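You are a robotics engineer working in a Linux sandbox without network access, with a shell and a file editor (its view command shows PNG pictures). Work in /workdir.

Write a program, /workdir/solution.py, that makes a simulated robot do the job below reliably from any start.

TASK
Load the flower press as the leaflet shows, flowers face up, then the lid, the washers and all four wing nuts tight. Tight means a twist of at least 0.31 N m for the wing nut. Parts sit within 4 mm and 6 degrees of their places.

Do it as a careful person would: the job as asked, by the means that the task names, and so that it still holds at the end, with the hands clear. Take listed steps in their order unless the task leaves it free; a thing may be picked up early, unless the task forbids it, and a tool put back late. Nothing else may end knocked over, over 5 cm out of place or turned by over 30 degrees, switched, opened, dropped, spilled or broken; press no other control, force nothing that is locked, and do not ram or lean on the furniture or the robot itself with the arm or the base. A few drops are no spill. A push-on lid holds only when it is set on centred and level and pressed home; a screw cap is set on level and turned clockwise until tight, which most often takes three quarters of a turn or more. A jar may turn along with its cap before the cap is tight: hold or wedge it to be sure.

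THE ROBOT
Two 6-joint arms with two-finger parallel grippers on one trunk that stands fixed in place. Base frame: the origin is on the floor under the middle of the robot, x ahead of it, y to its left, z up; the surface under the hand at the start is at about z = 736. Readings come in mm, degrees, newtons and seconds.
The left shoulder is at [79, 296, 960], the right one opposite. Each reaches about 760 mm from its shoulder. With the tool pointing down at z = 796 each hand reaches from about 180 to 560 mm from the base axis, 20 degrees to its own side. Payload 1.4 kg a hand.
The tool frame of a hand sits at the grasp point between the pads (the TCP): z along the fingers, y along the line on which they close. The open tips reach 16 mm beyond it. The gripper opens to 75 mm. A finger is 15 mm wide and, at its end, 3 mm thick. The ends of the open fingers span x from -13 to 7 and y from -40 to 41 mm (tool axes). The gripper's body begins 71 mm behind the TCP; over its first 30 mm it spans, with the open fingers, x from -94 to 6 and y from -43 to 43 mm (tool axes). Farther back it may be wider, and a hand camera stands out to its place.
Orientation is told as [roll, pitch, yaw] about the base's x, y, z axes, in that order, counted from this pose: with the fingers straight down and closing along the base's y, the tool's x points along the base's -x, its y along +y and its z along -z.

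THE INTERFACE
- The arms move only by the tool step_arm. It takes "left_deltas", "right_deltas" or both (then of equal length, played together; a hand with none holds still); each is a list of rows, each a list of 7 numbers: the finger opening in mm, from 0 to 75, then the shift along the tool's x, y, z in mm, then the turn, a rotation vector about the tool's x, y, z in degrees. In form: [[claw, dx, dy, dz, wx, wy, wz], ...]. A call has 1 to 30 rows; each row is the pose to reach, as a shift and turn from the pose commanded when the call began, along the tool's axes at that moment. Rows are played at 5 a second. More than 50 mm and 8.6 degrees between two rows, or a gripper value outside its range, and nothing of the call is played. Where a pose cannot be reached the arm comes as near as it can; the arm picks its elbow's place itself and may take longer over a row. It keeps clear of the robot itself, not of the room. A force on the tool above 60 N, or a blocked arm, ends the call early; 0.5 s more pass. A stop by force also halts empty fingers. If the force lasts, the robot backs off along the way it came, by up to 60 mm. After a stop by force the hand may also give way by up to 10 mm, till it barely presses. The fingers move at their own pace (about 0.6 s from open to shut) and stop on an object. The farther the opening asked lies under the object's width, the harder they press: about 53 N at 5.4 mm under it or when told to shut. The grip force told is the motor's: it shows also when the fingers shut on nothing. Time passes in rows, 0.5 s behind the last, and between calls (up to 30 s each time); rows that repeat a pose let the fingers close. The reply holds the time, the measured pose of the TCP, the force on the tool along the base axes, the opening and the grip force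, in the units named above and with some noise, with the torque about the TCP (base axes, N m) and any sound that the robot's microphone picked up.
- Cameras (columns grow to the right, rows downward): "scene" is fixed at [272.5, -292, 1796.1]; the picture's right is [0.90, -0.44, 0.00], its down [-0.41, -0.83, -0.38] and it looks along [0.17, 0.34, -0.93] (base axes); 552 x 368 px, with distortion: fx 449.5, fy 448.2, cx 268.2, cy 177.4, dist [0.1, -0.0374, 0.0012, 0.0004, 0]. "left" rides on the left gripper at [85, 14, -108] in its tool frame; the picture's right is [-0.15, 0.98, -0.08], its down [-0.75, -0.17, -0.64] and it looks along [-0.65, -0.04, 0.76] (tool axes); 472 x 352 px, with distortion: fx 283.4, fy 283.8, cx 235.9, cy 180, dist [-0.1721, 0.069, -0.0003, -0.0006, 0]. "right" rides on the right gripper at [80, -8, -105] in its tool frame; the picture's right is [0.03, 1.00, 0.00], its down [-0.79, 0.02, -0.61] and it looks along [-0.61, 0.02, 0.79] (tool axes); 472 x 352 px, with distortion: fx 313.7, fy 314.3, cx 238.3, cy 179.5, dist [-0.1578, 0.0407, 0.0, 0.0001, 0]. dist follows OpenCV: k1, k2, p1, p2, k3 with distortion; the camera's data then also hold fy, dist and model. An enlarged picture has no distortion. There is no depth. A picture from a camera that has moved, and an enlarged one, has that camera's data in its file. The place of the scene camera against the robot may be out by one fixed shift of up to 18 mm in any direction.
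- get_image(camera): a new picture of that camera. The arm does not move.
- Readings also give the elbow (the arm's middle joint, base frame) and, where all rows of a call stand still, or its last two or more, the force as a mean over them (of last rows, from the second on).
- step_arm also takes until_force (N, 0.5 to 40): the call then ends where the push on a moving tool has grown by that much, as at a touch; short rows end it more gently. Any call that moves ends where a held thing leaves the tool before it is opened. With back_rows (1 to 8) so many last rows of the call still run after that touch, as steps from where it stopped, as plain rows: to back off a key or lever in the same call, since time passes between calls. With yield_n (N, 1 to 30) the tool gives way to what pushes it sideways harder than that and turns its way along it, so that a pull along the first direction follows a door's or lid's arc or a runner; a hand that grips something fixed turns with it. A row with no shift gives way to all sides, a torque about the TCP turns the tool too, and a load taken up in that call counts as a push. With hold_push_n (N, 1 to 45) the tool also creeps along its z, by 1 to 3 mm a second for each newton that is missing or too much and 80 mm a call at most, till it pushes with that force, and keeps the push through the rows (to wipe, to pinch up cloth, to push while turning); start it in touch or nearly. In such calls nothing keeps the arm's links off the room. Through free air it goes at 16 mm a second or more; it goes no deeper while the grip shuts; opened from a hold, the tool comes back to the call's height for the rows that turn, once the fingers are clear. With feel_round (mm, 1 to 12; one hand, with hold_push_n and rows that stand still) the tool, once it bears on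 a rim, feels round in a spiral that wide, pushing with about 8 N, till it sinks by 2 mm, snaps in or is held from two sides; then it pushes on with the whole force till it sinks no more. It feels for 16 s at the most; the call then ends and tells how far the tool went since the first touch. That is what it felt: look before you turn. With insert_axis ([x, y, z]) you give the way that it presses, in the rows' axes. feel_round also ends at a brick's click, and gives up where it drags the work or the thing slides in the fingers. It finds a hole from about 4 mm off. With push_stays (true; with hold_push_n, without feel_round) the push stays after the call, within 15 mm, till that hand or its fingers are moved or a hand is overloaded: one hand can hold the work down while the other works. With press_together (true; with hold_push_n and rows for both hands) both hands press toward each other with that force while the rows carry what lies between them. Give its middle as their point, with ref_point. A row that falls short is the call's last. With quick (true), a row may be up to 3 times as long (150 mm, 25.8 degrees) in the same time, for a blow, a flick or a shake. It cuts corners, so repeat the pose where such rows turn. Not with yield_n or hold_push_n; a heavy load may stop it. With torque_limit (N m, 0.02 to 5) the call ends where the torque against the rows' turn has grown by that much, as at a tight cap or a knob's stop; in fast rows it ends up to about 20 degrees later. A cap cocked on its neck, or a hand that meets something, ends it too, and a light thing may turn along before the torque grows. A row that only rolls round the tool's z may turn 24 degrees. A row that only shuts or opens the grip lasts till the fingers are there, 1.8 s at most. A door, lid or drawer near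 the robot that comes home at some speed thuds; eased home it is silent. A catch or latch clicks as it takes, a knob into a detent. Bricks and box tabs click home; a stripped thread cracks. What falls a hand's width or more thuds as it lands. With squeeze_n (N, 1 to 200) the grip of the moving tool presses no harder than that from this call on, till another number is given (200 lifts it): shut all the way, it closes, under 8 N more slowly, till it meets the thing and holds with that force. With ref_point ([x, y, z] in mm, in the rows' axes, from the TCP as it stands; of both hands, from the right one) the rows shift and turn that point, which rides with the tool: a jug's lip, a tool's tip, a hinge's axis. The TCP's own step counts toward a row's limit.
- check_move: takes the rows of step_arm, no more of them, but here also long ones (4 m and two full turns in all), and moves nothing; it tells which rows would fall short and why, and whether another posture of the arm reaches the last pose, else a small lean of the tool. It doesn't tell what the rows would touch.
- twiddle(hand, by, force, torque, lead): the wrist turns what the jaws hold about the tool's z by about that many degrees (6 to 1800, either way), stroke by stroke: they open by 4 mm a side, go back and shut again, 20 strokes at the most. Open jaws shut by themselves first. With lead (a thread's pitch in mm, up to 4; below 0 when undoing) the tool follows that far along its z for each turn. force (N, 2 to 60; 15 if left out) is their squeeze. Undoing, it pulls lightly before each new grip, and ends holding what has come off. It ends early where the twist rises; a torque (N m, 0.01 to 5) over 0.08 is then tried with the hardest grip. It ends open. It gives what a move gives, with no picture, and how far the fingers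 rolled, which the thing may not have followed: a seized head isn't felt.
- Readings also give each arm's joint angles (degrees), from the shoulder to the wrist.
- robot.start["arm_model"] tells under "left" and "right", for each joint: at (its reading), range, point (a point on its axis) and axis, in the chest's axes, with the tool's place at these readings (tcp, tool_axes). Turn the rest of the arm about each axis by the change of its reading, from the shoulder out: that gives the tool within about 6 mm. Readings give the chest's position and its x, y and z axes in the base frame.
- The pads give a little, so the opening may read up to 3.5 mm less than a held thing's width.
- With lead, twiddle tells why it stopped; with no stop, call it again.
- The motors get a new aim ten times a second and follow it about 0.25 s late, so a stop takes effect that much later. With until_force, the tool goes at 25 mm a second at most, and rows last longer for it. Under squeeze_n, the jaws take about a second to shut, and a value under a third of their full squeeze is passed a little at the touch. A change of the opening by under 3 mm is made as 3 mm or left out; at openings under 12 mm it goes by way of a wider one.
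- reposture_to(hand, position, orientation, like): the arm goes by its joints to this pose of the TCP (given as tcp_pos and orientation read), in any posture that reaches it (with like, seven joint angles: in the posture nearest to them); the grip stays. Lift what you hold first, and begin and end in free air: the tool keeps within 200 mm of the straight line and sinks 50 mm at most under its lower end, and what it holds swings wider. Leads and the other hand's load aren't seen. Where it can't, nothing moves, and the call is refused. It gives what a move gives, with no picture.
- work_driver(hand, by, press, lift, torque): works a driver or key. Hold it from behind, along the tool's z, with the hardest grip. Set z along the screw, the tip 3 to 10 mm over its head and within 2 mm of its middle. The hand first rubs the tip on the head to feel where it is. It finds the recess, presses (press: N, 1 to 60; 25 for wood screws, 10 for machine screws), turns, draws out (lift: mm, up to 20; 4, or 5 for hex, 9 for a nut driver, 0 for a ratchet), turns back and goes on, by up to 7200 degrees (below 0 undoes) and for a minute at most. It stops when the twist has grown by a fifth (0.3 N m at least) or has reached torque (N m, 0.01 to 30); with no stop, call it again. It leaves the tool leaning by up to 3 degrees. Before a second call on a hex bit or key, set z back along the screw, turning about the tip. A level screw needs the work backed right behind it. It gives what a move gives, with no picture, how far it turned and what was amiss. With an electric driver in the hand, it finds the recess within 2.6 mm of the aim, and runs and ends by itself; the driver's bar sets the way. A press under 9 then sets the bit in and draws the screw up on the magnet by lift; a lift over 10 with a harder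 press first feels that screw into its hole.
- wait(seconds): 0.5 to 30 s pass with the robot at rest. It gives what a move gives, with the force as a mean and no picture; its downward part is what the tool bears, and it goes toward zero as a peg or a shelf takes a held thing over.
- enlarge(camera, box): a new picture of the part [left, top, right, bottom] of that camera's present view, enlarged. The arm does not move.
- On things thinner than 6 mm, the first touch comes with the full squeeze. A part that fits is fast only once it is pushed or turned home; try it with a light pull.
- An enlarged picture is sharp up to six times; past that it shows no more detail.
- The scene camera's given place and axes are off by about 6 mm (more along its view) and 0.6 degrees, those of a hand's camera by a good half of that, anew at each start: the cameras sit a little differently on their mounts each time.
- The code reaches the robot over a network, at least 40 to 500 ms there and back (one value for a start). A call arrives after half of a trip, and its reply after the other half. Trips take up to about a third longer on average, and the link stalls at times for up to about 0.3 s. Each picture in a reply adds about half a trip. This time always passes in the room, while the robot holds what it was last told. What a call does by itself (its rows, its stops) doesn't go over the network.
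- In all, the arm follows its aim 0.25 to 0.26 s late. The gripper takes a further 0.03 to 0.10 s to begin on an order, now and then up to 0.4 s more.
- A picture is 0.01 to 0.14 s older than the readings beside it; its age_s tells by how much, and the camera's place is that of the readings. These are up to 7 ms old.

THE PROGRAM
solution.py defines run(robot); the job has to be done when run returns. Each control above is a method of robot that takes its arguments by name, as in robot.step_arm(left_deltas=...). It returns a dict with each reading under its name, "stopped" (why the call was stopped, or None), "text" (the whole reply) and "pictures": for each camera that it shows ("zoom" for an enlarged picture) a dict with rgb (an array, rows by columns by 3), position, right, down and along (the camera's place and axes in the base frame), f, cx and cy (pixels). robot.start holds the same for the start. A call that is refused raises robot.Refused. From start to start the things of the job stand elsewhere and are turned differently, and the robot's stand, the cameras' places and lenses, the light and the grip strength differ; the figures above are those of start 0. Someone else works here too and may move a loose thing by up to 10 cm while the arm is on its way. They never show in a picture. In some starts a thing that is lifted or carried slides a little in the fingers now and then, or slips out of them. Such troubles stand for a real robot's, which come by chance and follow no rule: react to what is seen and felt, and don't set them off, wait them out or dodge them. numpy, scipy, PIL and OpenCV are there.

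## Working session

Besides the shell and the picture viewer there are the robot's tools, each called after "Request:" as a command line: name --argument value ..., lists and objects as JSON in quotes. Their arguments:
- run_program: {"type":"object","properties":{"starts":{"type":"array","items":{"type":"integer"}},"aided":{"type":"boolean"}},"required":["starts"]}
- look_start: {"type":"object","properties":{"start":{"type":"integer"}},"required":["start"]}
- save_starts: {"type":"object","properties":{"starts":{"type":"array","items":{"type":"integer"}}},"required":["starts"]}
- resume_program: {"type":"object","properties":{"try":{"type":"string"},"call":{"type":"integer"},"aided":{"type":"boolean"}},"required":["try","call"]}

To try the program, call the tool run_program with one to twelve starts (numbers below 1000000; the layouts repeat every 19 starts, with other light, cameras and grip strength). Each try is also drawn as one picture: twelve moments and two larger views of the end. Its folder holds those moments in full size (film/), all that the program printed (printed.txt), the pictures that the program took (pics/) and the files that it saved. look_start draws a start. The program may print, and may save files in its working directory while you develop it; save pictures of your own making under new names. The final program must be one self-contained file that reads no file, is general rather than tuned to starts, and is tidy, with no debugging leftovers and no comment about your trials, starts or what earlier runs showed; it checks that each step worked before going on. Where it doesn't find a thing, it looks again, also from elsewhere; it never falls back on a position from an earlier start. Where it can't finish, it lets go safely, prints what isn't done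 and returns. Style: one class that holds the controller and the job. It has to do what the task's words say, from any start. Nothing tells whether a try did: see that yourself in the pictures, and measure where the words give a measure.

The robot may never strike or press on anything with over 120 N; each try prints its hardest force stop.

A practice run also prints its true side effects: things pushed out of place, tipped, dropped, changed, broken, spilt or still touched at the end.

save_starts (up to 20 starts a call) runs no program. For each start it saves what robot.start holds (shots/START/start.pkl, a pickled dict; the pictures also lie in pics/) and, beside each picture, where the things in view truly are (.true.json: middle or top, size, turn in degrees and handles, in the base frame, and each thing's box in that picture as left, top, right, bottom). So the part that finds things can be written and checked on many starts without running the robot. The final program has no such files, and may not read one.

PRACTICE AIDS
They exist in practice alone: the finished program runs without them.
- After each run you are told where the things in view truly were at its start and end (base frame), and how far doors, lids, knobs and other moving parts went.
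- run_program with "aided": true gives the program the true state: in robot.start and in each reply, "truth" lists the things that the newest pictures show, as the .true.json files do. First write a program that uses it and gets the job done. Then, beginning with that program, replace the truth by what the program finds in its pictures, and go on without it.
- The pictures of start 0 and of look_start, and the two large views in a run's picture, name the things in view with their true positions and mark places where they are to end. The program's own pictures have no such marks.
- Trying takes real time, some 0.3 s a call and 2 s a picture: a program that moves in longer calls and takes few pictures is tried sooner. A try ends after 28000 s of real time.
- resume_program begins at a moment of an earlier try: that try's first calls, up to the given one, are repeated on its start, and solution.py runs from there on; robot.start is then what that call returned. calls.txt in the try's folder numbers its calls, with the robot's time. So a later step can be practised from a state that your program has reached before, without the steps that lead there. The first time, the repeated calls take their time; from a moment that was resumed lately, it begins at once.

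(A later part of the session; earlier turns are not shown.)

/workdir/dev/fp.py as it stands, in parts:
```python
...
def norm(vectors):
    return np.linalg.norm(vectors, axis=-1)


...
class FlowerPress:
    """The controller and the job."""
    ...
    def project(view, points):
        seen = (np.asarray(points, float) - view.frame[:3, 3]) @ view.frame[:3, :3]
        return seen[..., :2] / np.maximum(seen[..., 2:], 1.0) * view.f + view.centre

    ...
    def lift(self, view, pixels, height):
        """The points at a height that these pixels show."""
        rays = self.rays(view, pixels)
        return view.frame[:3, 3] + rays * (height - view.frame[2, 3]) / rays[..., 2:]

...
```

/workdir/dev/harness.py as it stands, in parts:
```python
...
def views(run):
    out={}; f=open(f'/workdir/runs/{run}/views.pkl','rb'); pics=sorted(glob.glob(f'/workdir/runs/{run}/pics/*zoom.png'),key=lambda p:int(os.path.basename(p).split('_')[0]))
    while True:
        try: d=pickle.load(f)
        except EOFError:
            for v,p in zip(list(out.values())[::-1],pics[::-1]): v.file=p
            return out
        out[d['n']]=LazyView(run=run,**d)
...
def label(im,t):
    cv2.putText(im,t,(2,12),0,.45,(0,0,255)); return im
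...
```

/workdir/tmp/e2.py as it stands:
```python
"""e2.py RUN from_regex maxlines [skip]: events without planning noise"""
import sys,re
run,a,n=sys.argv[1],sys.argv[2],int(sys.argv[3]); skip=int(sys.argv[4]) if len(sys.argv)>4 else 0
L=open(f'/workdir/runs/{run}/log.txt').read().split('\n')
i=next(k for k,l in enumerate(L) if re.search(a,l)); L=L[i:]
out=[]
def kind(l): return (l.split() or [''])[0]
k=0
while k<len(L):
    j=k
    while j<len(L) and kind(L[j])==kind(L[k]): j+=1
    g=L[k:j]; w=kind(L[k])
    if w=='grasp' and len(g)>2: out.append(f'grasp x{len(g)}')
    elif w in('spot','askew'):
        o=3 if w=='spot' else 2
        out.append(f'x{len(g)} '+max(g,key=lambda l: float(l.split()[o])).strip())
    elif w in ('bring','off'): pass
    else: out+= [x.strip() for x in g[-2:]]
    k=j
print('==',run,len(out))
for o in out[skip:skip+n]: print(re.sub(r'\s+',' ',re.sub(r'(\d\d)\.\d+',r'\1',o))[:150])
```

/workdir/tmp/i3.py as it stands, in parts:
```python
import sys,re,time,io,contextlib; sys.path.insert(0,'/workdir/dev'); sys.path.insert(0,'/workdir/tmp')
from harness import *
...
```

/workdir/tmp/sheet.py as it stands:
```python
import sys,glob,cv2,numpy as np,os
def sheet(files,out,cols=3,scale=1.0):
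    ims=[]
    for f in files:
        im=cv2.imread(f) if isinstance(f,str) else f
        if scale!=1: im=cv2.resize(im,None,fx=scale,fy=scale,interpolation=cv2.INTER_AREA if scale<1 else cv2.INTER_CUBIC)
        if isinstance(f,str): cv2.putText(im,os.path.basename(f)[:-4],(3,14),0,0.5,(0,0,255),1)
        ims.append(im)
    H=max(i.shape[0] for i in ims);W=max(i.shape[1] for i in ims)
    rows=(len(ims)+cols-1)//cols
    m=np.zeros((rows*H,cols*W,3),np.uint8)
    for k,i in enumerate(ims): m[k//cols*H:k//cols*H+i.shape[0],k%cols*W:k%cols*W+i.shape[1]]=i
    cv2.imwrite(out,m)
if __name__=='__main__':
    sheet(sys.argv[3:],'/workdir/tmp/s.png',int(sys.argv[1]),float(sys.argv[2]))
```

Request:
run_program --starts '[38,39,40,41,43,44,46,47,48,50,51,55]' --aided true

```text
start 38: the program ran to its end; ended at 1323 s after 778 calls; force stops 0; side effects: none; picture: runs/038_start38/film.png
truly, at the start (base frame, mm): flower press base middle [547.0, 99.0, 772.0], turned 51.0 degrees; spacer card middle [609.0, 291.0, 751.0], turned -102.0 degrees; daisy blotter middle [679.0, 271.0, 751.0], turned 69.0 degrees; spacer card middle [457.0, 327.0, 751.0], turned 71.0 degrees; pansy blotter middle [636.0, 433.0, 751.0], turned -86.0 degrees; spacer card middle [560.0, 447.0, 751.0], turned 87.0 degrees; fern blotter middle [717.0, 417.0, 751.0], turned 83.0 degrees; spacer card middle [535.0, 310.0, 751.0], turned -102.0 degrees; flower press lid middle [602.0, -122.0, 767.0], turned -94.0 degrees; thick washer middle [534.0, -56.0, 752.0], turned -92.0 degrees; thick washer middle [532.0, -107.0, 752.0], turned 79.0 degrees; thick washer middle [529.0, -166.0, 752.0], turned -96.0 degrees; thick washer middle [525.0, -224.0, 752.0], turned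 -68.0 degrees; wing nut middle [405.0, -9.0, 741.0], turned 14.0 degrees; wing nut middle [448.0, -287.0, 742.0], turned 86.0 degrees; wing nut middle [388.0, -200.0, 742.0], turned -60.0 degrees
truly, at the end (base frame, mm): flower press base middle [347.0, -4.0, 772.0], turned 54.0 degrees; spacer card middle [346.0, -4.0, 781.0], turned 54.0 degrees; daisy blotter middle [347.0, -4.0, 761.0], turned 54.0 degrees; spacer card middle [345.0, -4.0, 757.0], turned -126.0 degrees; pansy blotter middle [346.0, -4.0, 769.0], turned 54.0 degrees; spacer card middle [347.0, -4.0, 773.0], turned 54.0 degrees; fern blotter middle [347.0, -4.0, 777.0], turned 54.0 degrees; spacer card middle [346.0, -4.0, 765.0], turned 54.0 degrees; flower press lid middle [602.0, -122.0, 767.0], turned -94.0 degrees; thick washer middle [534.0, -56.0, 752.0], turned -92.0 degrees; thick washer middle [532.0, -107.0, 752.0], turned 79.0 degrees; thick washer middle [529.0, -166.0, 752.0], turned -96.0 degrees; thick washer middle [525.0, -224.0, 752.0], turned -68.0 degrees; wing nut middle [338.0, -378.0, 741.0], turned -61.0 degrees; wing nut middle [448.0, -287.0, 742.0], turned 86.0 degrees; wing nut middle [388.0, -200.0, 742.0], turned -60.0 degrees

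start 39: the program ran to its end; ended at 1687 s after 783 calls; force stops 0; side effects: none; picture: runs/038_start39/film.png
truly, at the start (base frame, mm): flower press base middle [532.0, 10.0, 779.0], turned 71.0 degrees; spacer card middle [418.0, 201.0, 761.0], turned 89.0 degrees; daisy blotter middle [564.0, 184.0, 761.0], turned 84.0 degrees; spacer card middle [639.0, 179.0, 761.0], turned 81.0 degrees; pansy blotter middle [505.0, 333.0, 761.0], turned -80.0 degrees; spacer card middle [492.0, 185.0, 761.0], turned 83.0 degrees; fern blotter middle [660.0, 317.0, 761.0], turned -108.0 degrees; spacer card middle [582.0, 323.0, 761.0], turned 80.0 degrees; flower press lid middle [537.0, -191.0, 777.0], turned -175.0 degrees; thick washer middle [526.0, -264.0, 760.0], turned 104.0 degrees; thick washer middle [540.0, -315.0, 760.0], turned 107.0 degrees; wing nut middle [414.0, -185.0, 757.0], turned -9.0 degrees; wing nut middle [413.0, -219.0, 757.0], turned 76.0 degrees; wing nut middle [394.0, -299.0, 753.0], turned -128.0 degrees; wing nut middle [474.0, -358.0, 757.0], turned 167.0 degrees; iron middle [283.0, 756.0, 958.0], turned -88.0 degrees
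truly, at the end (base frame, mm): flower press base middle [345.0, -35.0, 779.0], turned 47.0 degrees; spacer card middle [344.0, -35.0, 765.0], turned 47.0 degrees; daisy blotter middle [344.0, -34.0, 769.0], turned 47.0 degrees; spacer card middle [380.0, 4.0, 789.0], turned 64.0 degrees; pansy blotter middle [345.0, -34.0, 776.0], turned 47.0 degrees; spacer card middle [305.0, 38.0, 746.0], turned 46.0 degrees; fern blotter middle [557.0, 335.0, 761.0], turned -107.0 degrees; spacer card middle [345.0, -34.0, 772.0], turned -133.0 degrees; flower press lid middle [537.0, -191.0, 777.0], turned -175.0 degrees; thick washer middle [526.0, -264.0, 760.0], turned 104.0 degrees; thick washer middle [540.0, -315.0, 760.0], turned 107.0 degrees; wing nut middle [414.0, -185.0, 757.0], turned -9.0 degrees; wing nut middle [413.0, -219.0, 757.0], turned 76.0 degrees; wing nut middle [394.0, -299.0, 753.0], turned -128.0 degrees; wing nut middle [474.0, -358.0, 757.0], turned 167.0 degrees; blotter tray middle [435.0, 275.0, 752.0], turned -95.0 degrees

start 40: the program ran to its end; ended at 1527 s after 856 calls; force stops 0; side effects: none; picture: runs/038_start40/film.png
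truly, at the start (base frame, mm): flower press base middle [502.0, 67.0, 776.0], turned -108.0 degrees; spacer card middle [503.0, 394.0, 754.0], turned 80.0 degrees; daisy blotter middle [540.0, 239.0, 754.0], turned 87.0 degrees; spacer card middle [613.0, 220.0, 754.0], turned -96.0 degrees; pansy blotter middle [470.0, 255.0, 754.0], turned 91.0 degrees; spacer card middle [575.0, 378.0, 754.0], turned -95.0 degrees; fern blotter middle [396.0, 272.0, 754.0], turned 85.0 degrees; spacer card middle [648.0, 362.0, 754.0], turned 78.0 degrees; flower press lid middle [539.0, -144.0, 771.0], turned 139.0 degrees; thick washer middle [494.0, -204.0, 753.0], turned -106.0 degrees; thick washer middle [476.0, -257.0, 753.0], turned 46.0 degrees; wing nut middle [394.0, -76.0, 744.0], turned 100.0 degrees; wing nut middle [389.0, -239.0, 748.0], turned 158.0 degrees; wing nut middle [354.0, -142.0, 744.0], turned -26.0 degrees; wing nut middle [406.0, -212.0, 751.0], turned 140.0 degrees; wing nut tray middle [514.0, -179.0, 745.0], turned -106.0 degrees
truly, at the end (base frame, mm): flower press base middle [340.0, -15.0, 776.0], turned -125.0 degrees; spacer card middle [340.0, -14.0, 760.0], turned 55.0 degrees; daisy blotter middle [339.0, -16.0, 764.0], turned -125.0 degrees; spacer card middle [341.0, -15.0, 776.0], turned -125.0 degrees; pansy blotter middle [338.0, -15.0, 772.0], turned -125.0 degrees; spacer card middle [339.0, -15.0, 768.0], turned 55.0 degrees; fern blotter middle [340.0, -15.0, 780.0], turned -126.0 degrees; spacer card middle [340.0, -14.0, 784.0], turned -126.0 degrees; flower press lid middle [539.0, -144.0, 771.0], turned 139.0 degrees; thick washer middle [494.0, -204.0, 753.0], turned -106.0 degrees; thick washer middle [476.0, -257.0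, 753.0], turned 46.0 degrees; wing nut middle [327.0, -389.0, 744.0], turned -32.0 degrees; wing nut middle [389.0, -239.0, 748.0], turned 158.0 degrees; wing nut middle [277.0, -423.0, 744.0], turned 2.0 degrees; wing nut middle [406.0, -212.0, 751.0], turned 140.0 degrees; blotter tray middle [518.0, 316.0, 745.0], turned -102.0 degrees

start 41: the program ran to its end; ended at 1068 s after 525 calls; force stops 0; side effects: none; picture: runs/038_start41/film.png
truly, at the start (base frame, mm): flower press base middle [521.0, 99.0, 777.0], turned 5.0 degrees; spacer card middle [536.0, 461.0, 758.0], turned 101.0 degrees; daisy blotter middle [394.0, 290.0, 758.0], turned -81.0 degrees; spacer card middle [628.0, 320.0, 758.0], turned -79.0 degrees; fern blotter middle [472.0, 303.0, 758.0], turned 88.0 degrees; spacer card middle [462.0, 446.0, 758.0], turned -78.0 degrees; pansy blotter middle [549.0, 307.0, 758.0], turned -73.0 degrees; spacer card middle [610.0, 466.0, 758.0], turned 91.0 degrees; flower press lid middle [587.0, -119.0, 773.0], turned 45.0 degrees; thick washer middle [523.0, -71.0, 757.0], turned 112.0 degrees; thick washer middle [567.0, -241.0, 757.0], turned 96.0 degrees; wing nut middle [381.0, -16.0, 751.0], turned -101.0 degrees; wing nut middle [326.0, -133.0, 751.0], turned 116.0 degrees; wing nut middle [475.0, -233.0, 754.0], turned -54.0 degrees; wing nut middle [497.0, -265.0, 754.0], turned 54.0 degrees; iron middle [243.0, 854.0, 957.0], turned -85.0 degrees
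truly, at the end (base frame, mm): flower press base middle [336.0, -6.0, 777.0], turned 56.0 degrees; spacer card middle [388.0, 55.0, 777.0], turned -141.0 degrees; daisy blotter middle [336.0, -5.0, 767.0], turned -124.0 degrees; spacer card middle [548.0, 294.0, 758.0], turned -78.0 degrees; fern blotter middle [393.0, 272.0, 758.0], turned 90.0 degrees; spacer card middle [335.0, -7.0, 763.0], turned 56.0 degrees; pansy blotter middle [470.0, 278.0, 758.0], turned -72.0 degrees; spacer card middle [526.0, 439.0, 758.0], turned 92.0 degrees; flower press lid middle [587.0, -119.0, 773.0], turned 45.0 degrees; thick washer middle [523.0, -71.0, 757.0], turned 112.0 degrees; thick washer middle [553.0, -185.0, 757.0], turned 103.0 degrees; thick washer middle [567.0, -241.0, 757.0], turned 96.0 degrees; wing nut middle [334.0, -219.0, 751.0], turned -180.0 degrees; wing nut middle [475.0, -233.0, 754.0], turned -54.0 degrees; wing nut middle [497.0, -265.0, 754.0], turned 54.0 degrees; wing nut tray middle [557.0, -154.0, 749.0], turned -75.0 degrees

start 43: the program ran to its end; ended at 1188 s after 522 calls; force stops 0; side effects: none; picture: runs/038_start43/film.png
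truly, at the start (base frame, mm): flower press base middle [514.0, 19.0, 778.0], turned -158.0 degrees; spacer card middle [510.0, 232.0, 760.0], turned -86.0 degrees; daisy blotter middle [664.0, 246.0, 760.0], turned 96.0 degrees; spacer card middle [570.0, 378.0, 760.0], turned 89.0 degrees; pansy blotter middle [491.0, 372.0, 760.0], turned -84.0 degrees; spacer card middle [593.0, 242.0, 760.0], turned 98.0 degrees; fern blotter middle [438.0, 223.0, 760.0], turned 84.0 degrees; spacer card middle [645.0, 394.0, 760.0], turned 100.0 degrees; flower press lid middle [640.0, -186.0, 773.0], turned 98.0 degrees; thick washer middle [547.0, -109.0, 759.0], turned -75.0 degrees; thick washer middle [558.0, -158.0, 759.0], turned -81.0 degrees; thick washer middle [567.0, -213.0, 759.0], turned 101.0 degrees; thick washer middle [574.0, -264.0, 759.0], turned 84.0 degrees; wing nut middle [454.0, 87.0, 752.0], turned -82.0 degrees; wing nut middle [478.0, -201.0, 756.0], turned 68.0 degrees; wing nut middle [406.0, -181.0, 752.0], turned 178.0 degrees
truly, at the end (base frame, mm): flower press base middle [328.0, -34.0, 778.0], turned -137.0 degrees; spacer card middle [329.0, -34.0, 764.0], turned -137.0 degrees; daisy blotter middle [329.0, -34.0, 768.0], turned 42.0 degrees; spacer card middle [327.0, -34.0, 771.0], turned 43.0 degrees; pansy blotter middle [355.0, -8.0, 788.0], turned 26.0 degrees; spacer card middle [479.0, 259.0, 760.0], turned 99.0 degrees; fern blotter middle [324.0, 239.0, 760.0], turned 84.0 degrees; spacer card middle [531.0, 410.0, 760.0], turned 101.0 degrees; flower press lid middle [640.0, -186.0, 773.0], turned 98.0 degrees; thick washer middle [547.0, -109.0, 759.0], turned -75.0 degrees; thick washer middle [558.0, -158.0, 759.0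], turned -81.0 degrees; thick washer middle [567.0, -213.0, 759.0], turned 101.0 degrees; thick washer middle [574.0, -264.0, 759.0], turned 84.0 degrees; wing nut middle [293.0, 100.0, 752.0], turned 29.0 degrees; wing nut middle [478.0, -201.0, 756.0], turned 68.0 degrees; wing nut middle [406.0, -181.0, 752.0], turned 178.0 degrees

start 44: the program ran to its end; ended at 1048 s after 523 calls; force stops 0; side effects: none; picture: runs/038_start44/film.png
truly, at the start (base frame, mm): flower press base middle [523.0, 34.0, 778.0], turned 130.0 degrees; spacer card middle [420.0, 225.0, 758.0], turned 78.0 degrees; daisy blotter middle [499.0, 221.0, 758.0], turned -88.0 degrees; spacer card middle [573.0, 217.0, 758.0], turned -81.0 degrees; pansy blotter middle [649.0, 209.0, 758.0], turned -66.0 degrees; spacer card middle [505.0, 366.0, 758.0], turned -96.0 degrees; fern blotter middle [655.0, 358.0, 758.0], turned -102.0 degrees; spacer card middle [579.0, 362.0, 758.0], turned -107.0 degrees; flower press lid middle [529.0, -264.0, 774.0], turned 52.0 degrees; thick washer middle [485.0, -143.0, 757.0], turned -97.0 degrees; thick washer middle [486.0, -199.0, 757.0], turned -77.0 degrees; thick washer middle [485.0, -253.0, 757.0], turned 77.0 degrees; wing nut middle [352.0, 188.0, 751.0], turned 27.0 degrees; wing nut middle [318.0, -256.0, 751.0], turned 131.0 degrees; wing nut middle [392.0, -241.0, 755.0], turned -50.0 degrees; wing nut middle [415.0, -282.0, 755.0], turned -31.0 degrees
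truly, at the end (base frame, mm): flower press base middle [350.0, -17.0, 778.0], turned 53.0 degrees; spacer card middle [350.0, -17.0, 763.0], turned 53.0 degrees; daisy blotter middle [349.0, -18.0, 767.0], turned -128.0 degrees; spacer card middle [468.0, 224.0, 758.0], turned -80.0 degrees; pansy blotter middle [369.0, 10.0, 787.0], turned -142.0 degrees; spacer card middle [351.0, -19.0, 771.0], turned -127.0 degrees; fern blotter middle [549.0, 366.0, 758.0], turned -102.0 degrees; spacer card middle [473.0, 369.0, 758.0], turned -106.0 degrees; flower press lid middle [529.0, -264.0, 774.0], turned 52.0 degrees; thick washer middle [485.0, -143.0, 757.0], turned -97.0 degrees; thick washer middle [486.0, -199.0, 757.0], turned -77.0 degrees; thick washer middle [485.0, -253.0, 757.0], turned 77.0 degrees; wing nut middle [305.0, 97.0, 751.0], turned 14.0 degrees; wing nut middle [318.0, -256.0, 751.0], turned 131.0 degrees; wing nut middle [392.0, -241.0, 755.0], turned -50.0 degrees; wing nut middle [415.0, -282.0, 755.0], turned -31.0 degrees

start 46: the program ran to its end; ended at 1623 s after 683 calls; force stops 0; side effects: fp card3 is still touched; picture: runs/038_start46/film.png
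truly, at the start (base frame, mm): flower press base middle [527.0, 5.0, 780.0], turned -180.0 degrees; spacer card middle [550.0, 395.0, 759.0], turned 76.0 degrees; daisy blotter middle [481.0, 246.0, 759.0], turned -84.0 degrees; spacer card middle [565.0, 247.0, 759.0], turned 95.0 degrees; fern blotter middle [477.0, 396.0, 759.0], turned -95.0 degrees; spacer card middle [404.0, 243.0, 759.0], turned -75.0 degrees; pansy blotter middle [636.0, 252.0, 759.0], turned 98.0 degrees; spacer card middle [636.0, 399.0, 759.0], turned -87.0 degrees; flower press lid middle [655.0, -147.0, 774.0], turned -156.0 degrees; thick washer middle [553.0, -118.0, 760.0], turned -86.0 degrees; thick washer middle [557.0, -177.0, 760.0], turned 102.0 degrees; thick washer middle [561.0, -228.0, 760.0], turned 85.0 degrees; thick washer middle [565.0, -285.0, 760.0], turned -85.0 degrees; wing nut middle [475.0, -124.0, 757.0], turned 111.0 degrees; wing nut middle [412.0, -264.0, 752.0], turned 13.0 degrees; wing nut middle [439.0, -199.0, 752.0], turned -55.0 degrees
truly, at the end (base frame, mm): flower press base middle [348.0, -1.0, 780.0], turned -124.0 degrees; spacer card middle [349.0, 0.0, 773.0], turned -124.0 degrees; daisy blotter middle [348.0, -2.0, 769.0], turned -125.0 degrees; spacer card middle [360.0, 99.0, 760.0], turned -178.0 degrees; fern blotter middle [348.0, 1.0, 777.0], turned -124.0 degrees; spacer card middle [348.0, 0.0, 765.0], turned -124.0 degrees; pansy blotter middle [540.0, 258.0, 759.0], turned 98.0 degrees; spacer card middle [348.0, -1.0, 790.0], turned -124.0 degrees; flower press lid middle [655.0, -147.0, 774.0], turned -156.0 degrees; thick washer middle [553.0, -118.0, 760.0], turned -86.0 degrees; thick washer middle [557.0, -177.0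, 760.0], turned 102.0 degrees; thick washer middle [561.0, -228.0, 760.0], turned 85.0 degrees; thick washer middle [565.0, -285.0, 760.0], turned -85.0 degrees; wing nut middle [475.0, -124.0, 757.0], turned 111.0 degrees; wing nut middle [412.0, -264.0, 752.0], turned 13.0 degrees; wing nut middle [439.0, -199.0, 752.0], turned -55.0 degrees

start 47: the program ran to its end; ended at 1222 s after 806 calls; force stops 0; side effects: none; picture: runs/038_start47/film.png
truly, at the start (base frame, mm): flower press base middle [551.0, 95.0, 779.0], turned -169.0 degrees; spacer card middle [412.0, 228.0, 759.0], turned -87.0 degrees; daisy blotter middle [643.0, 247.0, 759.0], turned 93.0 degrees; spacer card middle [630.0, 392.0, 759.0], turned -95.0 degrees; fern blotter middle [490.0, 235.0, 759.0], turned -87.0 degrees; spacer card middle [482.0, 381.0, 759.0], turned -99.0 degrees; pansy blotter middle [556.0, 384.0, 759.0], turned -84.0 degrees; spacer card middle [568.0, 246.0, 759.0], turned 99.0 degrees; flower press lid middle [589.0, -135.0, 775.0], turned 157.0 degrees; thick washer middle [527.0, -176.0, 759.0], turned -79.0 degrees; thick washer middle [537.0, -224.0, 759.0], turned 99.0 degrees; thick washer middle [549.0, -276.0, 759.0], turned 78.0 degrees; wing nut middle [351.0, -30.0, 752.0], turned -4.0 degrees; wing nut middle [413.0, -287.0, 752.0], turned -100.0 degrees; wing nut middle [326.0, -179.0, 752.0], turned 27.0 degrees; wing nut middle [476.0, -288.0, 756.0], turned 51.0 degrees
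truly, at the end (base frame, mm): flower press base middle [343.0, 2.0, 779.0], turned -124.0 degrees; spacer card middle [344.0, 2.0, 764.0], turned -124.0 degrees; daisy blotter middle [344.0, 2.0, 768.0], turned -125.0 degrees; spacer card middle [343.0, 2.0, 787.0], turned -125.0 degrees; fern blotter middle [343.0, 3.0, 775.0], turned -124.0 degrees; spacer card middle [344.0, 1.0, 772.0], turned -124.0 degrees; pansy blotter middle [342.0, 1.0, 783.0], turned -125.0 degrees; spacer card middle [342.0, 1.0, 779.0], turned 55.0 degrees; flower press lid middle [589.0, -135.0, 775.0], turned 157.0 degrees; thick washer middle [527.0, -176.0, 759.0], turned -79.0 degrees; thick washer middle [537.0, -224.0, 759.0], turned 99.0 degrees; thick washer middle [549.0, -276.0, 759.0], turned 78.0 degrees; wing nut middle [341.0, -375.0, 752.0], turned 0.0 degrees; wing nut middle [413.0, -287.0, 752.0], turned -100.0 degrees; wing nut middle [326.0, -179.0, 752.0], turned 27.0 degrees; wing nut middle [476.0, -288.0, 756.0], turned 51.0 degrees

start 48: the program ran to its end; ended at 1017 s after 363 calls; force stops 0; side effects: none; picture: runs/038_start48/film.png
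truly, at the start (base frame, mm): flower press base middle [528.0, 14.0, 778.0], turned 104.0 degrees; spacer card middle [615.0, 334.0, 757.0], turned -89.0 degrees; daisy blotter middle [674.0, 176.0, 757.0], turned 75.0 degrees; spacer card middle [446.0, 204.0, 757.0], turned -107.0 degrees; pansy blotter middle [599.0, 193.0, 757.0], turned 81.0 degrees; spacer card middle [540.0, 346.0, 757.0], turned -98.0 degrees; fern blotter middle [694.0, 329.0, 757.0], turned 104.0 degrees; spacer card middle [523.0, 197.0, 757.0], turned 88.0 degrees; flower press lid middle [606.0, -173.0, 774.0], turned -52.0 degrees; thick washer middle [552.0, -204.0, 757.0], turned -80.0 degrees; thick washer middle [574.0, -322.0, 757.0], turned -79.0 degrees; wing nut middle [457.0, -170.0, 754.0], turned 93.0 degrees; wing nut middle [482.0, -242.0, 751.0], turned -167.0 degrees; wing nut middle [415.0, -312.0, 747.0], turned 78.0 degrees; wing nut middle [494.0, -320.0, 754.0], turned -58.0 degrees; iron middle [344.0, 780.0, 958.0], turned -89.0 degrees
truly, at the end (base frame, mm): flower press base middle [363.0, -16.0, 778.0], turned 62.0 degrees; spacer card middle [481.0, 368.0, 757.0], turned -87.0 degrees; daisy blotter middle [545.0, 212.0, 757.0], turned 77.0 degrees; spacer card middle [338.0, 89.0, 754.0], turned 17.0 degrees; pansy blotter middle [469.0, 227.0, 757.0], turned 82.0 degrees; spacer card middle [405.0, 378.0, 757.0], turned -97.0 degrees; fern blotter middle [559.0, 366.0, 757.0], turned 105.0 degrees; spacer card middle [393.0, 228.0, 757.0], turned 90.0 degrees; flower press lid middle [606.0, -173.0, 774.0], turned -52.0 degrees; thick washer middle [574.0, -322.0, 757.0], turned -79.0 degrees; wing nut middle [457.0, -170.0, 754.0], turned 93.0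 degrees; wing nut middle [415.0, -312.0, 747.0], turned 78.0 degrees; wing nut middle [494.0, -320.0, 754.0], turned -58.0 degrees; blotter tray middle [437.0, 300.0, 748.0], turned -95.0 degrees; wing nut tray middle [569.0, -230.0, 749.0], turned -80.0 degrees

start 50: the program ran to its end; ended at 1436 s after 750 calls; force stops 0; side effects: none; picture: runs/038_start50/film.png
truly, at the start (base frame, mm): flower press base middle [525.0, 169.0, 776.0], turned 153.0 degrees; spacer card middle [441.0, 356.0, 755.0], turned 101.0 degrees; daisy blotter middle [650.0, 492.0, 755.0], turned 90.0 degrees; spacer card middle [658.0, 352.0, 755.0], turned -75.0 degrees; pansy blotter middle [513.0, 353.0, 755.0], turned 94.0 degrees; spacer card middle [509.0, 496.0, 755.0], turned -83.0 degrees; fern blotter middle [580.0, 355.0, 755.0], turned 93.0 degrees; spacer card middle [583.0, 495.0, 755.0], turned -91.0 degrees; flower press lid middle [586.0, -76.0, 770.0], turned -117.0 degrees; thick washer middle [525.0, -1.0, 753.0], turned 89.0 degrees; thick washer middle [523.0, -57.0, 753.0], turned 100.0 degrees; thick washer middle [529.0, -179.0, 753.0], turned -83.0 degrees; wing nut middle [367.0, 35.0, 747.0], turned 135.0 degrees; wing nut middle [394.0, -138.0, 747.0], turned 43.0 degrees; wing nut middle [290.0, -215.0, 747.0], turned 103.0 degrees; wing nut middle [438.0, -191.0, 751.0], turned -21.0 degrees
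truly, at the end (base frame, mm): flower press base middle [330.0, 53.0, 776.0], turned -124.0 degrees; spacer card middle [331.0, 53.0, 760.0], turned 56.0 degrees; daisy blotter middle [331.0, 53.0, 764.0], turned -124.0 degrees; spacer card middle [529.0, 349.0, 755.0], turned -74.0 degrees; pansy blotter middle [331.0, 53.0, 772.0], turned -124.0 degrees; spacer card middle [330.0, 52.0, 768.0], turned 56.0 degrees; fern blotter middle [350.0, 125.0, 792.0], turned -159.0 degrees; spacer card middle [330.0, 52.0, 776.0], turned -124.0 degrees; flower press lid middle [586.0, -76.0, 770.0], turned -117.0 degrees; thick washer middle [525.0, -1.0, 753.0], turned 89.0 degrees; thick washer middle [523.0, -57.0, 753.0], turned 100.0 degrees; thick washer middle [529.0, -179.0, 753.0], turned -83.0 degrees; wing nut middle [343.0, -378.0, 747.0], turned -180.0 degrees; wing nut middle [394.0, -138.0, 747.0], turned 43.0 degrees; wing nut middle [290.0, -215.0, 747.0], turned 103.0 degrees; wing nut middle [438.0, -191.0, 751.0], turned -21.0 degrees

start 51: the program ran to its end; ended at 1158 s after 692 calls; force stops 0; side effects: none; picture: runs/038_start51/film.png
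truly, at the start (base frame, mm): flower press base middle [511.0, 89.0, 772.0], turned 7.0 degrees; spacer card middle [414.0, 277.0, 755.0], turned -93.0 degrees; daisy blotter middle [513.0, 404.0, 755.0], turned -104.0 degrees; spacer card middle [640.0, 246.0, 755.0], turned -83.0 degrees; pansy blotter middle [590.0, 399.0, 755.0], turned -106.0 degrees; spacer card middle [565.0, 254.0, 755.0], turned 84.0 degrees; fern blotter middle [485.0, 266.0, 755.0], turned -87.0 degrees; spacer card middle [665.0, 385.0, 755.0], turned 80.0 degrees; flower press lid middle [550.0, -118.0, 768.0], turned -109.0 degrees; thick washer middle [496.0, -78.0, 753.0], turned -88.0 degrees; thick washer middle [492.0, -134.0, 754.0], turned -93.0 degrees; thick washer middle [489.0, -191.0, 753.0], turned -85.0 degrees; thick washer middle [485.0, -252.0, 753.0], turned -93.0 degrees; wing nut middle [329.0, -94.0, 744.0], turned -2.0 degrees; wing nut middle [279.0, -135.0, 744.0], turned 35.0 degrees; wing nut middle [304.0, -250.0, 744.0], turned 44.0 degrees
truly, at the end (base frame, mm): flower press base middle [335.0, 18.0, 772.0], turned 50.0 degrees; spacer card middle [337.0, 19.0, 759.0], turned -130.0 degrees; daisy blotter middle [336.0, 19.0, 762.0], turned 49.0 degrees; spacer card middle [510.0, 256.0, 776.0], turned -83.0 degrees; pansy blotter middle [463.0, 404.0, 755.0], turned -106.0 degrees; spacer card middle [513.0, 264.0, 773.0], turned -83.0 degrees; fern blotter middle [359.0, 270.0, 755.0], turned -86.0 degrees; spacer card middle [539.0, 389.0, 755.0], turned 80.0 degrees; flower press lid middle [550.0, -118.0, 768.0], turned -109.0 degrees; thick washer middle [496.0, -78.0, 753.0], turned -88.0 degrees; thick washer middle [492.0, -134.0, 754.0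], turned -93.0 degrees; thick washer middle [489.0, -191.0, 753.0], turned -85.0 degrees; thick washer middle [485.0, -252.0, 753.0], turned -93.0 degrees; wing nut middle [301.0, -134.0, 747.0], turned 14.0 degrees; wing nut middle [341.0, -380.0, 747.0], turned -1.0 degrees; wing nut middle [304.0, -250.0, 744.0], turned 44.0 degrees

start 55: the program ran to its end; ended at 1194 s after 779 calls; force stops 0; side effects: none; picture: runs/038_start55/film.png
truly, at the start (base frame, mm): flower press base middle [513.0, 104.0, 783.0], turned -160.0 degrees; spacer card middle [609.0, 407.0, 764.0], turned -103.0 degrees; daisy blotter middle [446.0, 304.0, 764.0], turned -101.0 degrees; spacer card middle [655.0, 258.0, 764.0], turned 82.0 degrees; fern blotter middle [536.0, 424.0, 764.0], turned -108.0 degrees; spacer card middle [508.0, 290.0, 764.0], turned -95.0 degrees; pansy blotter middle [582.0, 281.0, 764.0], turned 69.0 degrees; spacer card middle [674.0, 392.0, 764.0], turned -106.0 degrees; flower press lid middle [560.0, -125.0, 780.0], turned 34.0 degrees; thick washer middle [533.0, -49.0, 764.0], turned 60.0 degrees; thick washer middle [515.0, -99.0, 764.0], turned -96.0 degrees; thick washer middle [481.0, -199.0, 764.0], turned -102.0 degrees; wing nut middle [361.0, -41.0, 754.0], turned -90.0 degrees; wing nut middle [319.0, -260.0, 754.0], turned -91.0 degrees; wing nut middle [348.0, -94.0, 754.0], turned 123.0 degrees; wing nut middle [406.0, -159.0, 761.0], turned -134.0 degrees
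truly, at the end (base frame, mm): flower press base middle [349.0, -4.0, 783.0], turned -124.0 degrees; spacer card middle [349.0, -4.0, 776.0], turned -124.0 degrees; daisy blotter middle [348.0, -4.0, 772.0], turned 55.0 degrees; spacer card middle [349.0, -4.0, 783.0], turned -123.0 degrees; fern blotter middle [349.0, -4.0, 779.0], turned 56.0 degrees; spacer card middle [350.0, -4.0, 769.0], turned 56.0 degrees; pansy blotter middle [349.0, -4.0, 787.0], turned 55.0 degrees; spacer card middle [350.0, -3.0, 791.0], turned -125.0 degrees; flower press lid middle [560.0, -125.0, 780.0], turned 34.0 degrees; thick washer middle [533.0, -49.0, 764.0], turned 60.0 degrees; thick washer middle [515.0, -99.0, 764.0], turned -96.0 degrees; thick washer middle [481.0, -199.0, 764.0], turned -102.0 degrees; wing nut middle [350.0, -370.0, 754.0], turned -176.0 degrees; wing nut middle [319.0, -260.0, 754.0], turned -91.0 degrees; wing nut middle [306.0, -137.0, 757.0], turned -179.0 degrees; wing nut middle [406.0, -159.0, 761.0], turned -134.0 degrees
```

```bash
cd /workdir; rm -rf src_037; cp -r src src_038; for r in runs/038_*; do echo "$r faults $(grep -c ^FAULT $r/log.txt) pinch $(grep -c pinched $r/log.txt) $(grep ^FAULT $r/log.txt | tail -1) $(tail -2 $r/log.txt | tr '\n' ' ' | cut -c1-100)"; done; python3 tmp/e2.py 038_start48 "FAULT \('card', 0" 14; python3 tmp/e2.py 038_start41 "FAULT \('card', 2" 14; python3 tmp/e2.py 038_start43 "FAULT \('card', 3" 14;  python3 tmp/e2.py 038_start44 "FAULT \('card', 3" 14
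```

```text
runs/038_start38 faults 7 pinch 1 FAULT ('card', 6, 1, -15, -7, -8) CK STEP load_cards 776 t=1317 real=1764 SUCCESS 
runs/038_start39 faults 4 pinch 0 FAULT ('card', 4, 0.81, 0, 0, 0) KeyError: 'dev budget' CK fail 783 t=1686 real=2475 
runs/038_start40 faults 7 pinch 2 FAULT ('card', 6, 1, 28, -1, 5) CK STEP load_cards 854 t=1522 real=2177 SUCCESS 
runs/038_start41 faults 3 pinch 0 FAULT ('card', 2, 0.86, 0, 0, 0) KeyError: 'dev budget' CK fail 525 t=1068 real=1748 
runs/038_start43 faults 3 pinch 0 FAULT ('card', 3, 1, 43, 1, -4) KeyError: 'dev budget' CK fail 522 t=1187 real=1860 
runs/038_start44 faults 2 pinch 1 FAULT ('card', 3, 1, 39, 8, -3) KeyError: 'dev budget' CK fail 523 t=1048 real=1774 
runs/038_start46 faults 4 pinch 1 FAULT ('card', 4, 0.66, 0, 0, 0) KeyError: 'dev budget' CK fail 683 t=1623 real=2222 
runs/038_start47 faults 6 pinch 0 FAULT ('card', 6, 0.73, 0, 0, 0) CK STEP load_cards 804 t=1217 real=1638 SUCCESS 
runs/038_start48 faults 1 pinch 0 FAULT ('card', 0, 0.81, 0, 0, 0) KeyError: 'dev budget' CK fail 363 t=1016 real=1486 
runs/038_start50 faults 5 pinch 1 FAULT ('card', 5, 0.77, 0, 0, 0) KeyError: 'dev budget' CK fail 750 t=1436 real=2045 
runs/038_start51 faults 3 pinch 0 FAULT ('card', 2, 1, 4, 18, 11) KeyError: 'dev budget' CK fail 692 t=1158 real=1772 
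runs/038_start55 faults 6 pinch 1 FAULT ('card', 6, 0.64, 0, 0, 0) CK STEP load_cards 777 t=1189 real=1576 SUCCESS 
== 038_start48 72
FAULT ('card', 0, 0.81, 0, 0, 0)
x18 askew 0.58 0.87 [325 91 756 ] -162 24
grasp card [325 91 756] None
x18 askew 0.40 0.88 [325 91 757] 19 24
grasp card [325 91 757] None
x18 askew 0.62 0.87 [325 91 757] -162 24
grasp x15
draw 9.0 [-20. 34 0. ] (29, 180)
x18 askew 0.59 0.89 [325 91 757] -162 25
grasp card [325 91 757] None
x18 askew 0.65 0.87 [325 91 757] -162 24
grasp x15
draw 9.0 [-20. 34 0. ] (29, 180)
x18 askew 0.57 0.90 [324 92 756] -162 24
== 038_start41 50
FAULT ('card', 2, 0.86, 0, 0, 0)
x18 askew 0.45 0.82 [342 -8.25 766] 55 1
grasp card [318 25 800] ('left', [(0, np.float64(16), 2), 0, 0, 0, np.float64(-80)], 28, '-12')
x18 askew 0.45 0.78 [323 27 749 ] 55 49
grasp card [314 24 799] ('left', [(0, np.float64(21), 2), 0, 0, 0, np.float64(-80)], 28, '-11')
settled [ 0.4 -1. 2.14 -0.63 -0.4 -0.23] [ 41 13 130 18 94 100 ]
settled [ 0.02 -0.27 0.57 -0.57 -0.1 -0.09] [ 41 13 130 18 94 99 ]
seized 0.0 [-0.08 -0.38 -0.56 0.57 0.1 -0.04]
x18 askew 0.45 0.92 [320 25 741] 55 51
grasp card [313 25 800] ('left', [(0, np.float64(16), 2), 180, 0, 0, np.float64(80)], 28, '-11')
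settled [ 0.25 0.19 -0.04 0.08 -0.15 0.17] [ 57 17 125 18 99 -64]
settled [ 0.5 0.32 -0.06 0.08 -0.15 -0.09] [ 57 17 125 18 99 -64]
seized 0.0 [-0.46 -0.37 0.03 -0.08 0.15 0.1 ]
x18 askew 0.35 0.79 [340 -3.15 775] -125 2
== 038_start43 73
FAULT ('card', 3, 1, 43, 1, -4)
x18 askew 0.75 0.90 [382 11 788 ] 31 29
grasp card [382 11 788 ] None
x18 askew 0.69 0.95 [382 11 787] 31 29
grasp card [382 11 787] None
x18 askew 0.71 0.95 [382 12. 787] 31 29
grasp x17
draw 5.0 [-20. -34 0. ] (-120, 180)
x18 askew 0.55 0.89 [377 7.69 787] 33 33
grasp card [377 7.69 787] None
x18 askew 0.61 0.95 [377 7.64 787] 33 33
grasp x16
draw 5.5 [-20. -34 0. ] (29, 180)
x18 askew 0.53 0.86 [364 -15 788] 24 33
== 038_start44 69
FAULT ('card', 3, 1, 39, 8, -3)
x18 askew 0.73 0.91 [370 25 788] 37 31
grasp card [370 25 788] None
x18 askew 0.65 0.95 [370 25 788 ] 37 31
grasp card [370 25 788] None
x18 askew 0.66 0.95 [370 25 787] 37 31
grasp x16
draw 3.7 [ -6.95 -39 0. ] (29, 180)
x18 askew 0.63 0.93 [367 14 787 ] 38 33
grasp card [367 14 787] ('right', [(0, 0, -0.4), 180, 0, 20, 0], 68, '15')
settled [-0.64 1.21 -4.11 -1.12 -0.66 0.18] [32 39 99 19 56 2.5 ]
settled [-0.88 1.32 -4.26 -1.15 -0.63 0.22] [32 39 99 19 56 2.52]
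x18 askew 0.51 0.95 [365 15 788] 38 32
grasp card [365 15 788] None
```

```bash
cd /workdir; python3 tmp/e2.py 038_start39 "FAULT \('card', 4" 9; python3 tmp/e2.py 038_start46 "FAULT \('card', 4" 12; python3 tmp/e2.py 038_start50 "FAULT \('card', 5" 12;  python3 tmp/e2.py 038_start51 "FAULT \('card', 2" 22; cat > tmp/i5.py <<'E'
import sys,re; sys.path.insert(0,'/workdir/dev'); sys.path.insert(0,'/workdir/tmp')
from harness import *
from sheet import sheet
ims=[]
for k,at in ((48,(338,89,754)),(41,(388,55,777)),(43,(355,-8,788)),(44,(369,10,787)),(39,(380,4,789)),(46,(360,99,760)),(50,(350,125,792)),(51,(510,256,776))):
    V=views(f'038_start{k}'); best=None
    for n,v in V.items():
        d=norm(FlowerPress.project(v,at)-[236,176])
        if d<70 and 350<v.f<1100 and norm(v.frame[:3,3]-at)>230 and any(norm(np.subtract(t['centre'],at))<25 and ('card' in t['name'] or 'blotter' in t['name']) and t['tilt']%180>3 for t in v.truth or []): best=n
    if best: ims.append(label(cv2.resize(np.ascontiguousarray(V[best].rgb[...,::-1]),None,fx=.8,fy=.8),f'{k} {best}'))
sheet(ims,'/workdir/tmp/s.png',4)
E
python3 tmp/i5.py
```

```text
== 038_start39 99
FAULT ('card', 4, 0.81, 0, 0, 0)
x18 askew 0.73 0.91 [373 26 791] 59 10
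grasp card [373 26 791] ('right', [(0, 0, -4.5), 0, -13, 5, 0], 68, '2.0')
settled [ 0.66 0.47 -0.04 0.02 -0.43 -0.06] [ 44 42 87 37 87 -14 ]
settled [ 0.13 0.64 -0.29 0.02 -0.43 -0.04] [ 44 42 87 37 87 -14 ]
seized 58 [-0.12 -0.53 0.32 -0.02 0.42 0.07]
x18 askew 0.72 0.91 [373 26 790] 59 10
grasp card [373 26 790] ('right', [(0, 0, -4.5), 180, -13, 5, 0], 68, '1.9')
settled [-0.24 0.09 0.04 -0.27 -0.26 0.26] [ 44 42 88. 37 86 -14]
== 038_start46 57
FAULT ('card', 4, 0.66, 0, 0, 0)
x522 askew 0.56 0.98 [346 -8.08 778] 55 1
grasp card [550 401 762 ] ('left', [(0, 0, -4.5), 180, -13, 5, 0], 68, '2.0')
settled [ 0.35 0.2 0.36 0.04 0.02 -0.11] [ -9.4 63 56 62 87 -96 ]
settled [ 0.56 0.24 0.27 0.04 0.02 -0.12] [ -9.4 63 56 62 87 -96 ]
seized 48 [ 0.06 -0.33 -0.07 -0.01 -0.2 0.34]
held 0.92 1 [ 0.17 -0.01 -0.21 -0.2 0.13 0.07] 48
held 0.94 1 [-0.2 0.12 0.18 0.13 -0.29 -0.05] 48
held 0.94 1 [ 0.04 0.01 -0.05 -0.02 -0.03 -0.03] 48
held 0.94 1 [ 0.02 0.01 -0.03 0.01 0.03 0.01] 48
held 0.94 1 [-0.02 -0. 0.03 -0. -0.01 0. ] 48
held 0.95 1 [ 0.02 0.01 -0.03 -0.02 -0.02 -0.02] 48
== 038_start50 48
FAULT ('card', 5, 0.77, 0, 0, 0)
x468 askew 0.43 0.82 [714 75 761] 86 65
Traceback (most recent call last):
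File "/workdir/dev/harness.py", line 44, in job
for f in [s.calibrate,s.get_to_know,s.arrange,s.load_cards,s.close_press,s.fasten][first:last]: f(); s.mark('STEP '+f.__name__)
~^^
File "/workdir/dev/fp.py", line 2326, in load_cards
self.install("card", (0, 0, self.BOARD + number * self.CARD), face)
~~~~~~~~~~~~^^^^^^^^^^^^^^^^^^^^^^^^^^^^^^^^^^^^^^^^^^^^^^^^^^^^^^^
File "/workdir/dev/harness.py", line 62, in install
super().install(kind,place,face)
~~~~~~~~~~~~~~~^^^^^^^^^^^^^^^^^
== 038_start51 77
FAULT ('card', 2, 1, 4, 18, 11)
x108 askew 0.54 0.94 [329 20 763] -125 2
grasp card [514 256 754] ('left', [(0, 0, -0.4), 180, -13, 5, 0], 68, '7.3')
settled [ 0.08 -0.05 0.31 0.31 0.02 -0.14] [ 9.22 52 76 48 87 -72 ]
settled [-0.21 0.06 0.36 0.31 0.02 -0.16] [ 9.22 52 76 48 87 -72 ]
seized 45 [ 0.06 -0.08 -0.35 -0.31 -0.03 0.18]
held 0.95 1 [-0.09 0.01 0.19 0.07 0.03 -0.03] 45
held 0.94 1 [-0. 0.07 -0.13 0.01 0.03 -0.01] 45
held 0.95 1 [ 0.01 0.01 0.03 -0.04 -0.18 -0.01] 45
held 0.94 1 [-0.06 -0.02 -0.51 0.43 -0.42 -0.02] 45
gate -0.2 -9.0 [ 0.56 0.33 42 0.75 0.29 0.27] [-0.2 0.6 3.4 -0.06 0.09 -0.02] 487
held 0.94 1 [-0.06 -0.01 -0.05 0.17 0.02 -0.02] 45
held 0.93 9 [ -1.34 0.07 -10 0.17 -0.49 -0.28] 46
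gate 0.1 -9.0 [-0.92 1.03 42 0.76 0.26 0.44] [ 0.6 -1.1 1. -0.03 0. -0.03] 511
held 0.94 1 [-0.13 -0.01 -1.63 0.21 -1.06 0. ] 46
held 0.80 7 [-0.73 0.21 -5.89 1.83 -3.37 -0.3 ] 45
gate 2.1 -9.0 [ 1.11 0.3 41 2.14 3.49 0.04] [-0.8 -0.2 -0.2 0.03 0. 0. ] 530
held 0.95 1 [ 0.2 -0.24 -2.27 0.09 2.39 0.22] 45
held 0.94 1 [ 0.02 -0.01 -0.08 -0.02 -0.43 0.01] 45
held 0.94 1 [-0.01 -0.03 -0.01 -0.03 0.05 -0.04] 45
held 0.92 1 [-0.6 0.16 -3.33 -4.02 3. 0.69] 44
gate 3.7 -9.0 [-2.37 -1.48 42 -4.47 -2.78 -0.21] [-1.1 0.4 0.9 -0.05 -0.02 -0.06] 569
```

View /workdir/tmp/s.png

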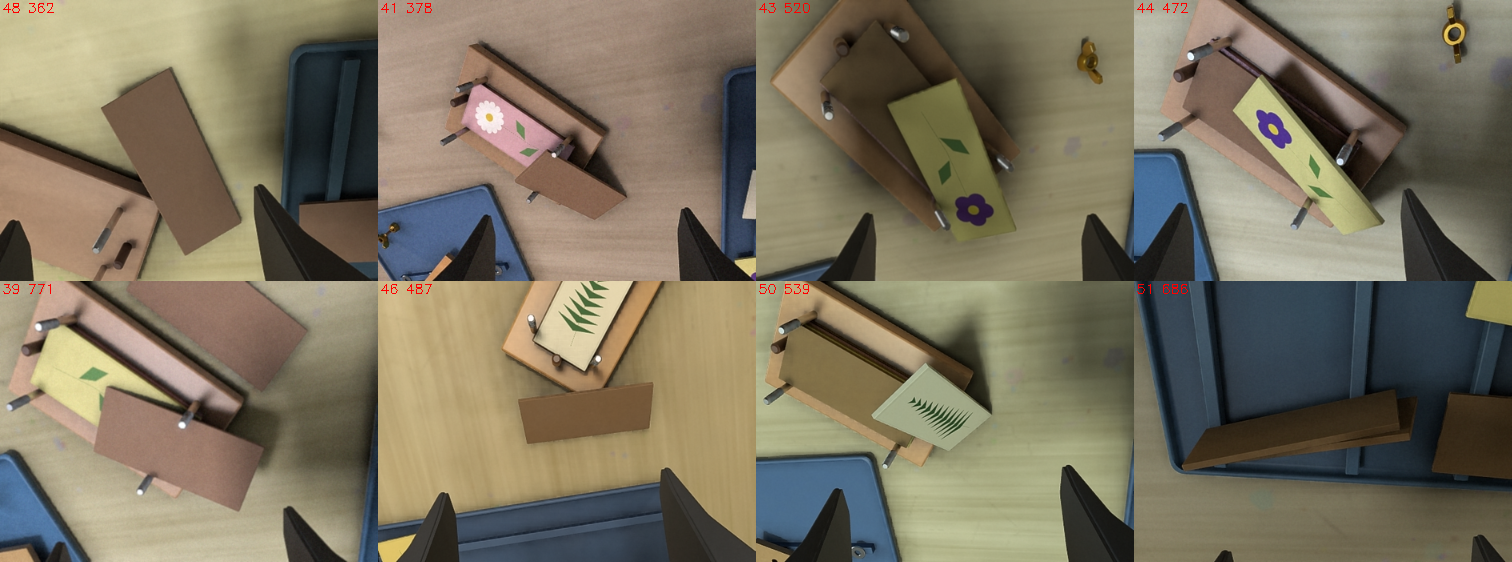

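```bash
cd /workdir; awk '/FAULT .*card., 2/{f=1} f' runs/038_start51/log.txt | head -125 | awk '($1=="askew" && $3>0.72) || $1!="askew"' | cut -c1-90 | head -30; grep -n '^CK' runs/038_start51/log.txt | tail -2; grep '^CK' runs/038_start46/log.txt | tail -3; python3 - <<'E'
import sys; sys.path.insert(0,'/workdir/dev')
from harness import *
V=views('038_start51'); import glob
ck=sorted(int(f.split('_')[-1][:-4]) for f in glob.glob('/workdir/runs/038_start51/ck_*'))[-2]
for n in [n for n in V if ck<n<ck+75]:
    v=V[n]; print(n,v.name[0],'%.0f'%v.f,FlowerPress.lift(FlowerPress,v,[236,176],760)[:2].round(),[(t['centre'],t['tilt']) for t in v.truth or [] if 'spacer' in t['name'] and t['centre'][1]<150 and t['centre'][2]>760],end=' | ')
E
```

```text
FAULT ('card', 2, 1, 4, 18, 11)
   askew 0.54 0.93 [329.81  20.4  763.48] 55 2
   askew 0.54 0.94 [329.92  20.32 763.23] -125 2
   askew 0.54 0.94 [329.79  20.35 763.24] 55 3
   askew 0.53 0.79 [321.82   9.65 765.21] -125 1
   askew 0.53 0.93 [329.87  20.34 763.35] -125 2
   askew 0.52 0.78 [337.74  36.29 773.41] 55 4
   askew 0.52 0.77 [338.05  36.1  772.24] 55 3
   askew 0.51 0.78 [321.41  11.1  769.48] 55 2
   askew 0.40 0.80 [295.1  219.52 744.  ] 173 55
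grasp card [514.84 256.13 754.69] ('left', [(0, 0, -0.4), 180, -13, 5, 0], 68, '7.3')
   settled [ 0.08 -0.05  0.31  0.31  0.02 -0.14] [  9.22  52.55  76.49  48.95  87.39 -72.9
   settled [-0.21  0.06  0.36  0.31  0.02 -0.16] [  9.22  52.55  76.49  48.95  87.39 -72.9
  seized 45.6 [ 0.06 -0.08 -0.35 -0.31 -0.03  0.18]
   held 0.95 1 [-0.09  0.01  0.19  0.07  0.03 -0.03] 45.6
   held 0.94 1 [-0.    0.07 -0.13  0.01  0.03 -0.01] 45.6
   bring 70.4 [ 0.16 -0.05 -0.25 -0.13 -0.2   0.16] 473
   held 0.95 1 [ 0.01  0.01  0.03 -0.04 -0.18 -0.01] 45.6
   off [ 0.1   0.2  -0.17  0.05 -0.27  0.15]
   bring 66.9 [ 0.07 -0.46 -1.03 -0.21 -0.37  0.03] 482
   bring 59.4 [-0.05 -0.33 -7.59 -0.3  -0.19 -0.29] 484
   held 0.94 1 [-0.06 -0.02 -0.51  0.43 -0.42 -0.02] 45.6
  gate -0.2 -9.0 [ 0.56  0.33 42.47  0.75  0.29  0.27] [-0.2   0.6   3.4  -0.06  0.09 -0.0
   bring 72.4 [ 0.31 -0.17  0.83  0.12 -0.76 -0.26] 488
   bring 70.4 [-0.01 -0.17 -0.07 -0.   -0.74 -0.08] 499
   held 0.94 1 [-0.06 -0.01 -0.05  0.17  0.02 -0.02] 45.6
132:CK daisy 380 t=624 real=769
484:CK fail 692 t=1158 real=1772
CK spacer 393 t=811 real=1066
CK fern 462 t=929 real=1218
CK fail 683 t=1623 real=2222
384 l 386 [430. 248.] [] | 386 l 381 [428. 259.] [] | 389 l 374 [428. 260.] [] | 392 l 374 [428. 261.] [] | 394 l 355 [426. 283.] [] | 402 l 509 [318.  31.] [([332.0, 35.0, 786.0], 69)] | 404 l 517 [328.  31.] [([332.0, 35.0, 786.0], 69)] | 406 l 265 [493. 445.] [([332.0, 35.0, 786.0], 69)] | 408 l 265 [494. 352.] [([332.0, 35.0, 786.0], 69)] | 410 l 265 [491. 263.] [([332.0, 35.0, 786.0], 69)] | 412 l 265 [503. 345.] [([332.0, 35.0, 786.0], 69)] | 414 l 265 [503. 252.] [([332.0, 35.0, 786.0], 69)] | 416 l 265 [502. 161.] [([332.0, 35.0, 786.0], 69)] | 419 r 276 [507. -75.] [([332.0, 35.0, 786.0], 69)] | 421 r 276 [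 508. -172.] [([332.0, 35.0, 786.0], 69)] | 423 r 276 [ 504. -266.] [([332.0, 35.0, 786.0], 69)] | 425 r 276 [ 502. -360.] [([332.0, 35.0, 786.0], 69)] | 427 r 276 [ 493. -305.] [([332.0, 35.0, 786.0], 69)] | 429 r 542 [ 597. -131.] [([332.0, 35.0, 786.0], 69)] | 431 r 604 [ 586. -144.] [([332.0, 35.0, 786.0], 69)] | 434 l 549 [301. 448.] [([332.0, 35.0, 786.0], 69)] | 436 l 567 [282. 442.] [([332.0, 35.0, 786.0], 69)] | 439 r 538 [ 593. -243.] [([332.0, 35.0, 786.0], 69)] | 441 r 618 [ 577. -239.] [([332.0, 35.0, 786.0], 69)] | 444 l 545 [418. 424.] [([332.0, 35.0, 786.0], 69)] | 446 l 576 [398. 421.] [([332.0, 35.0, 786.0], 69)] | 448 l 549 [308. 231.] [([332.0, 35.0, 786.0], 69)] | 450 l 587 [291. 236.] [([332.0, 35.0, 786.0], 69)] | 453 l 387 [517. 274.] [([332.0, 35.0, 786.0], 69)] | 
```

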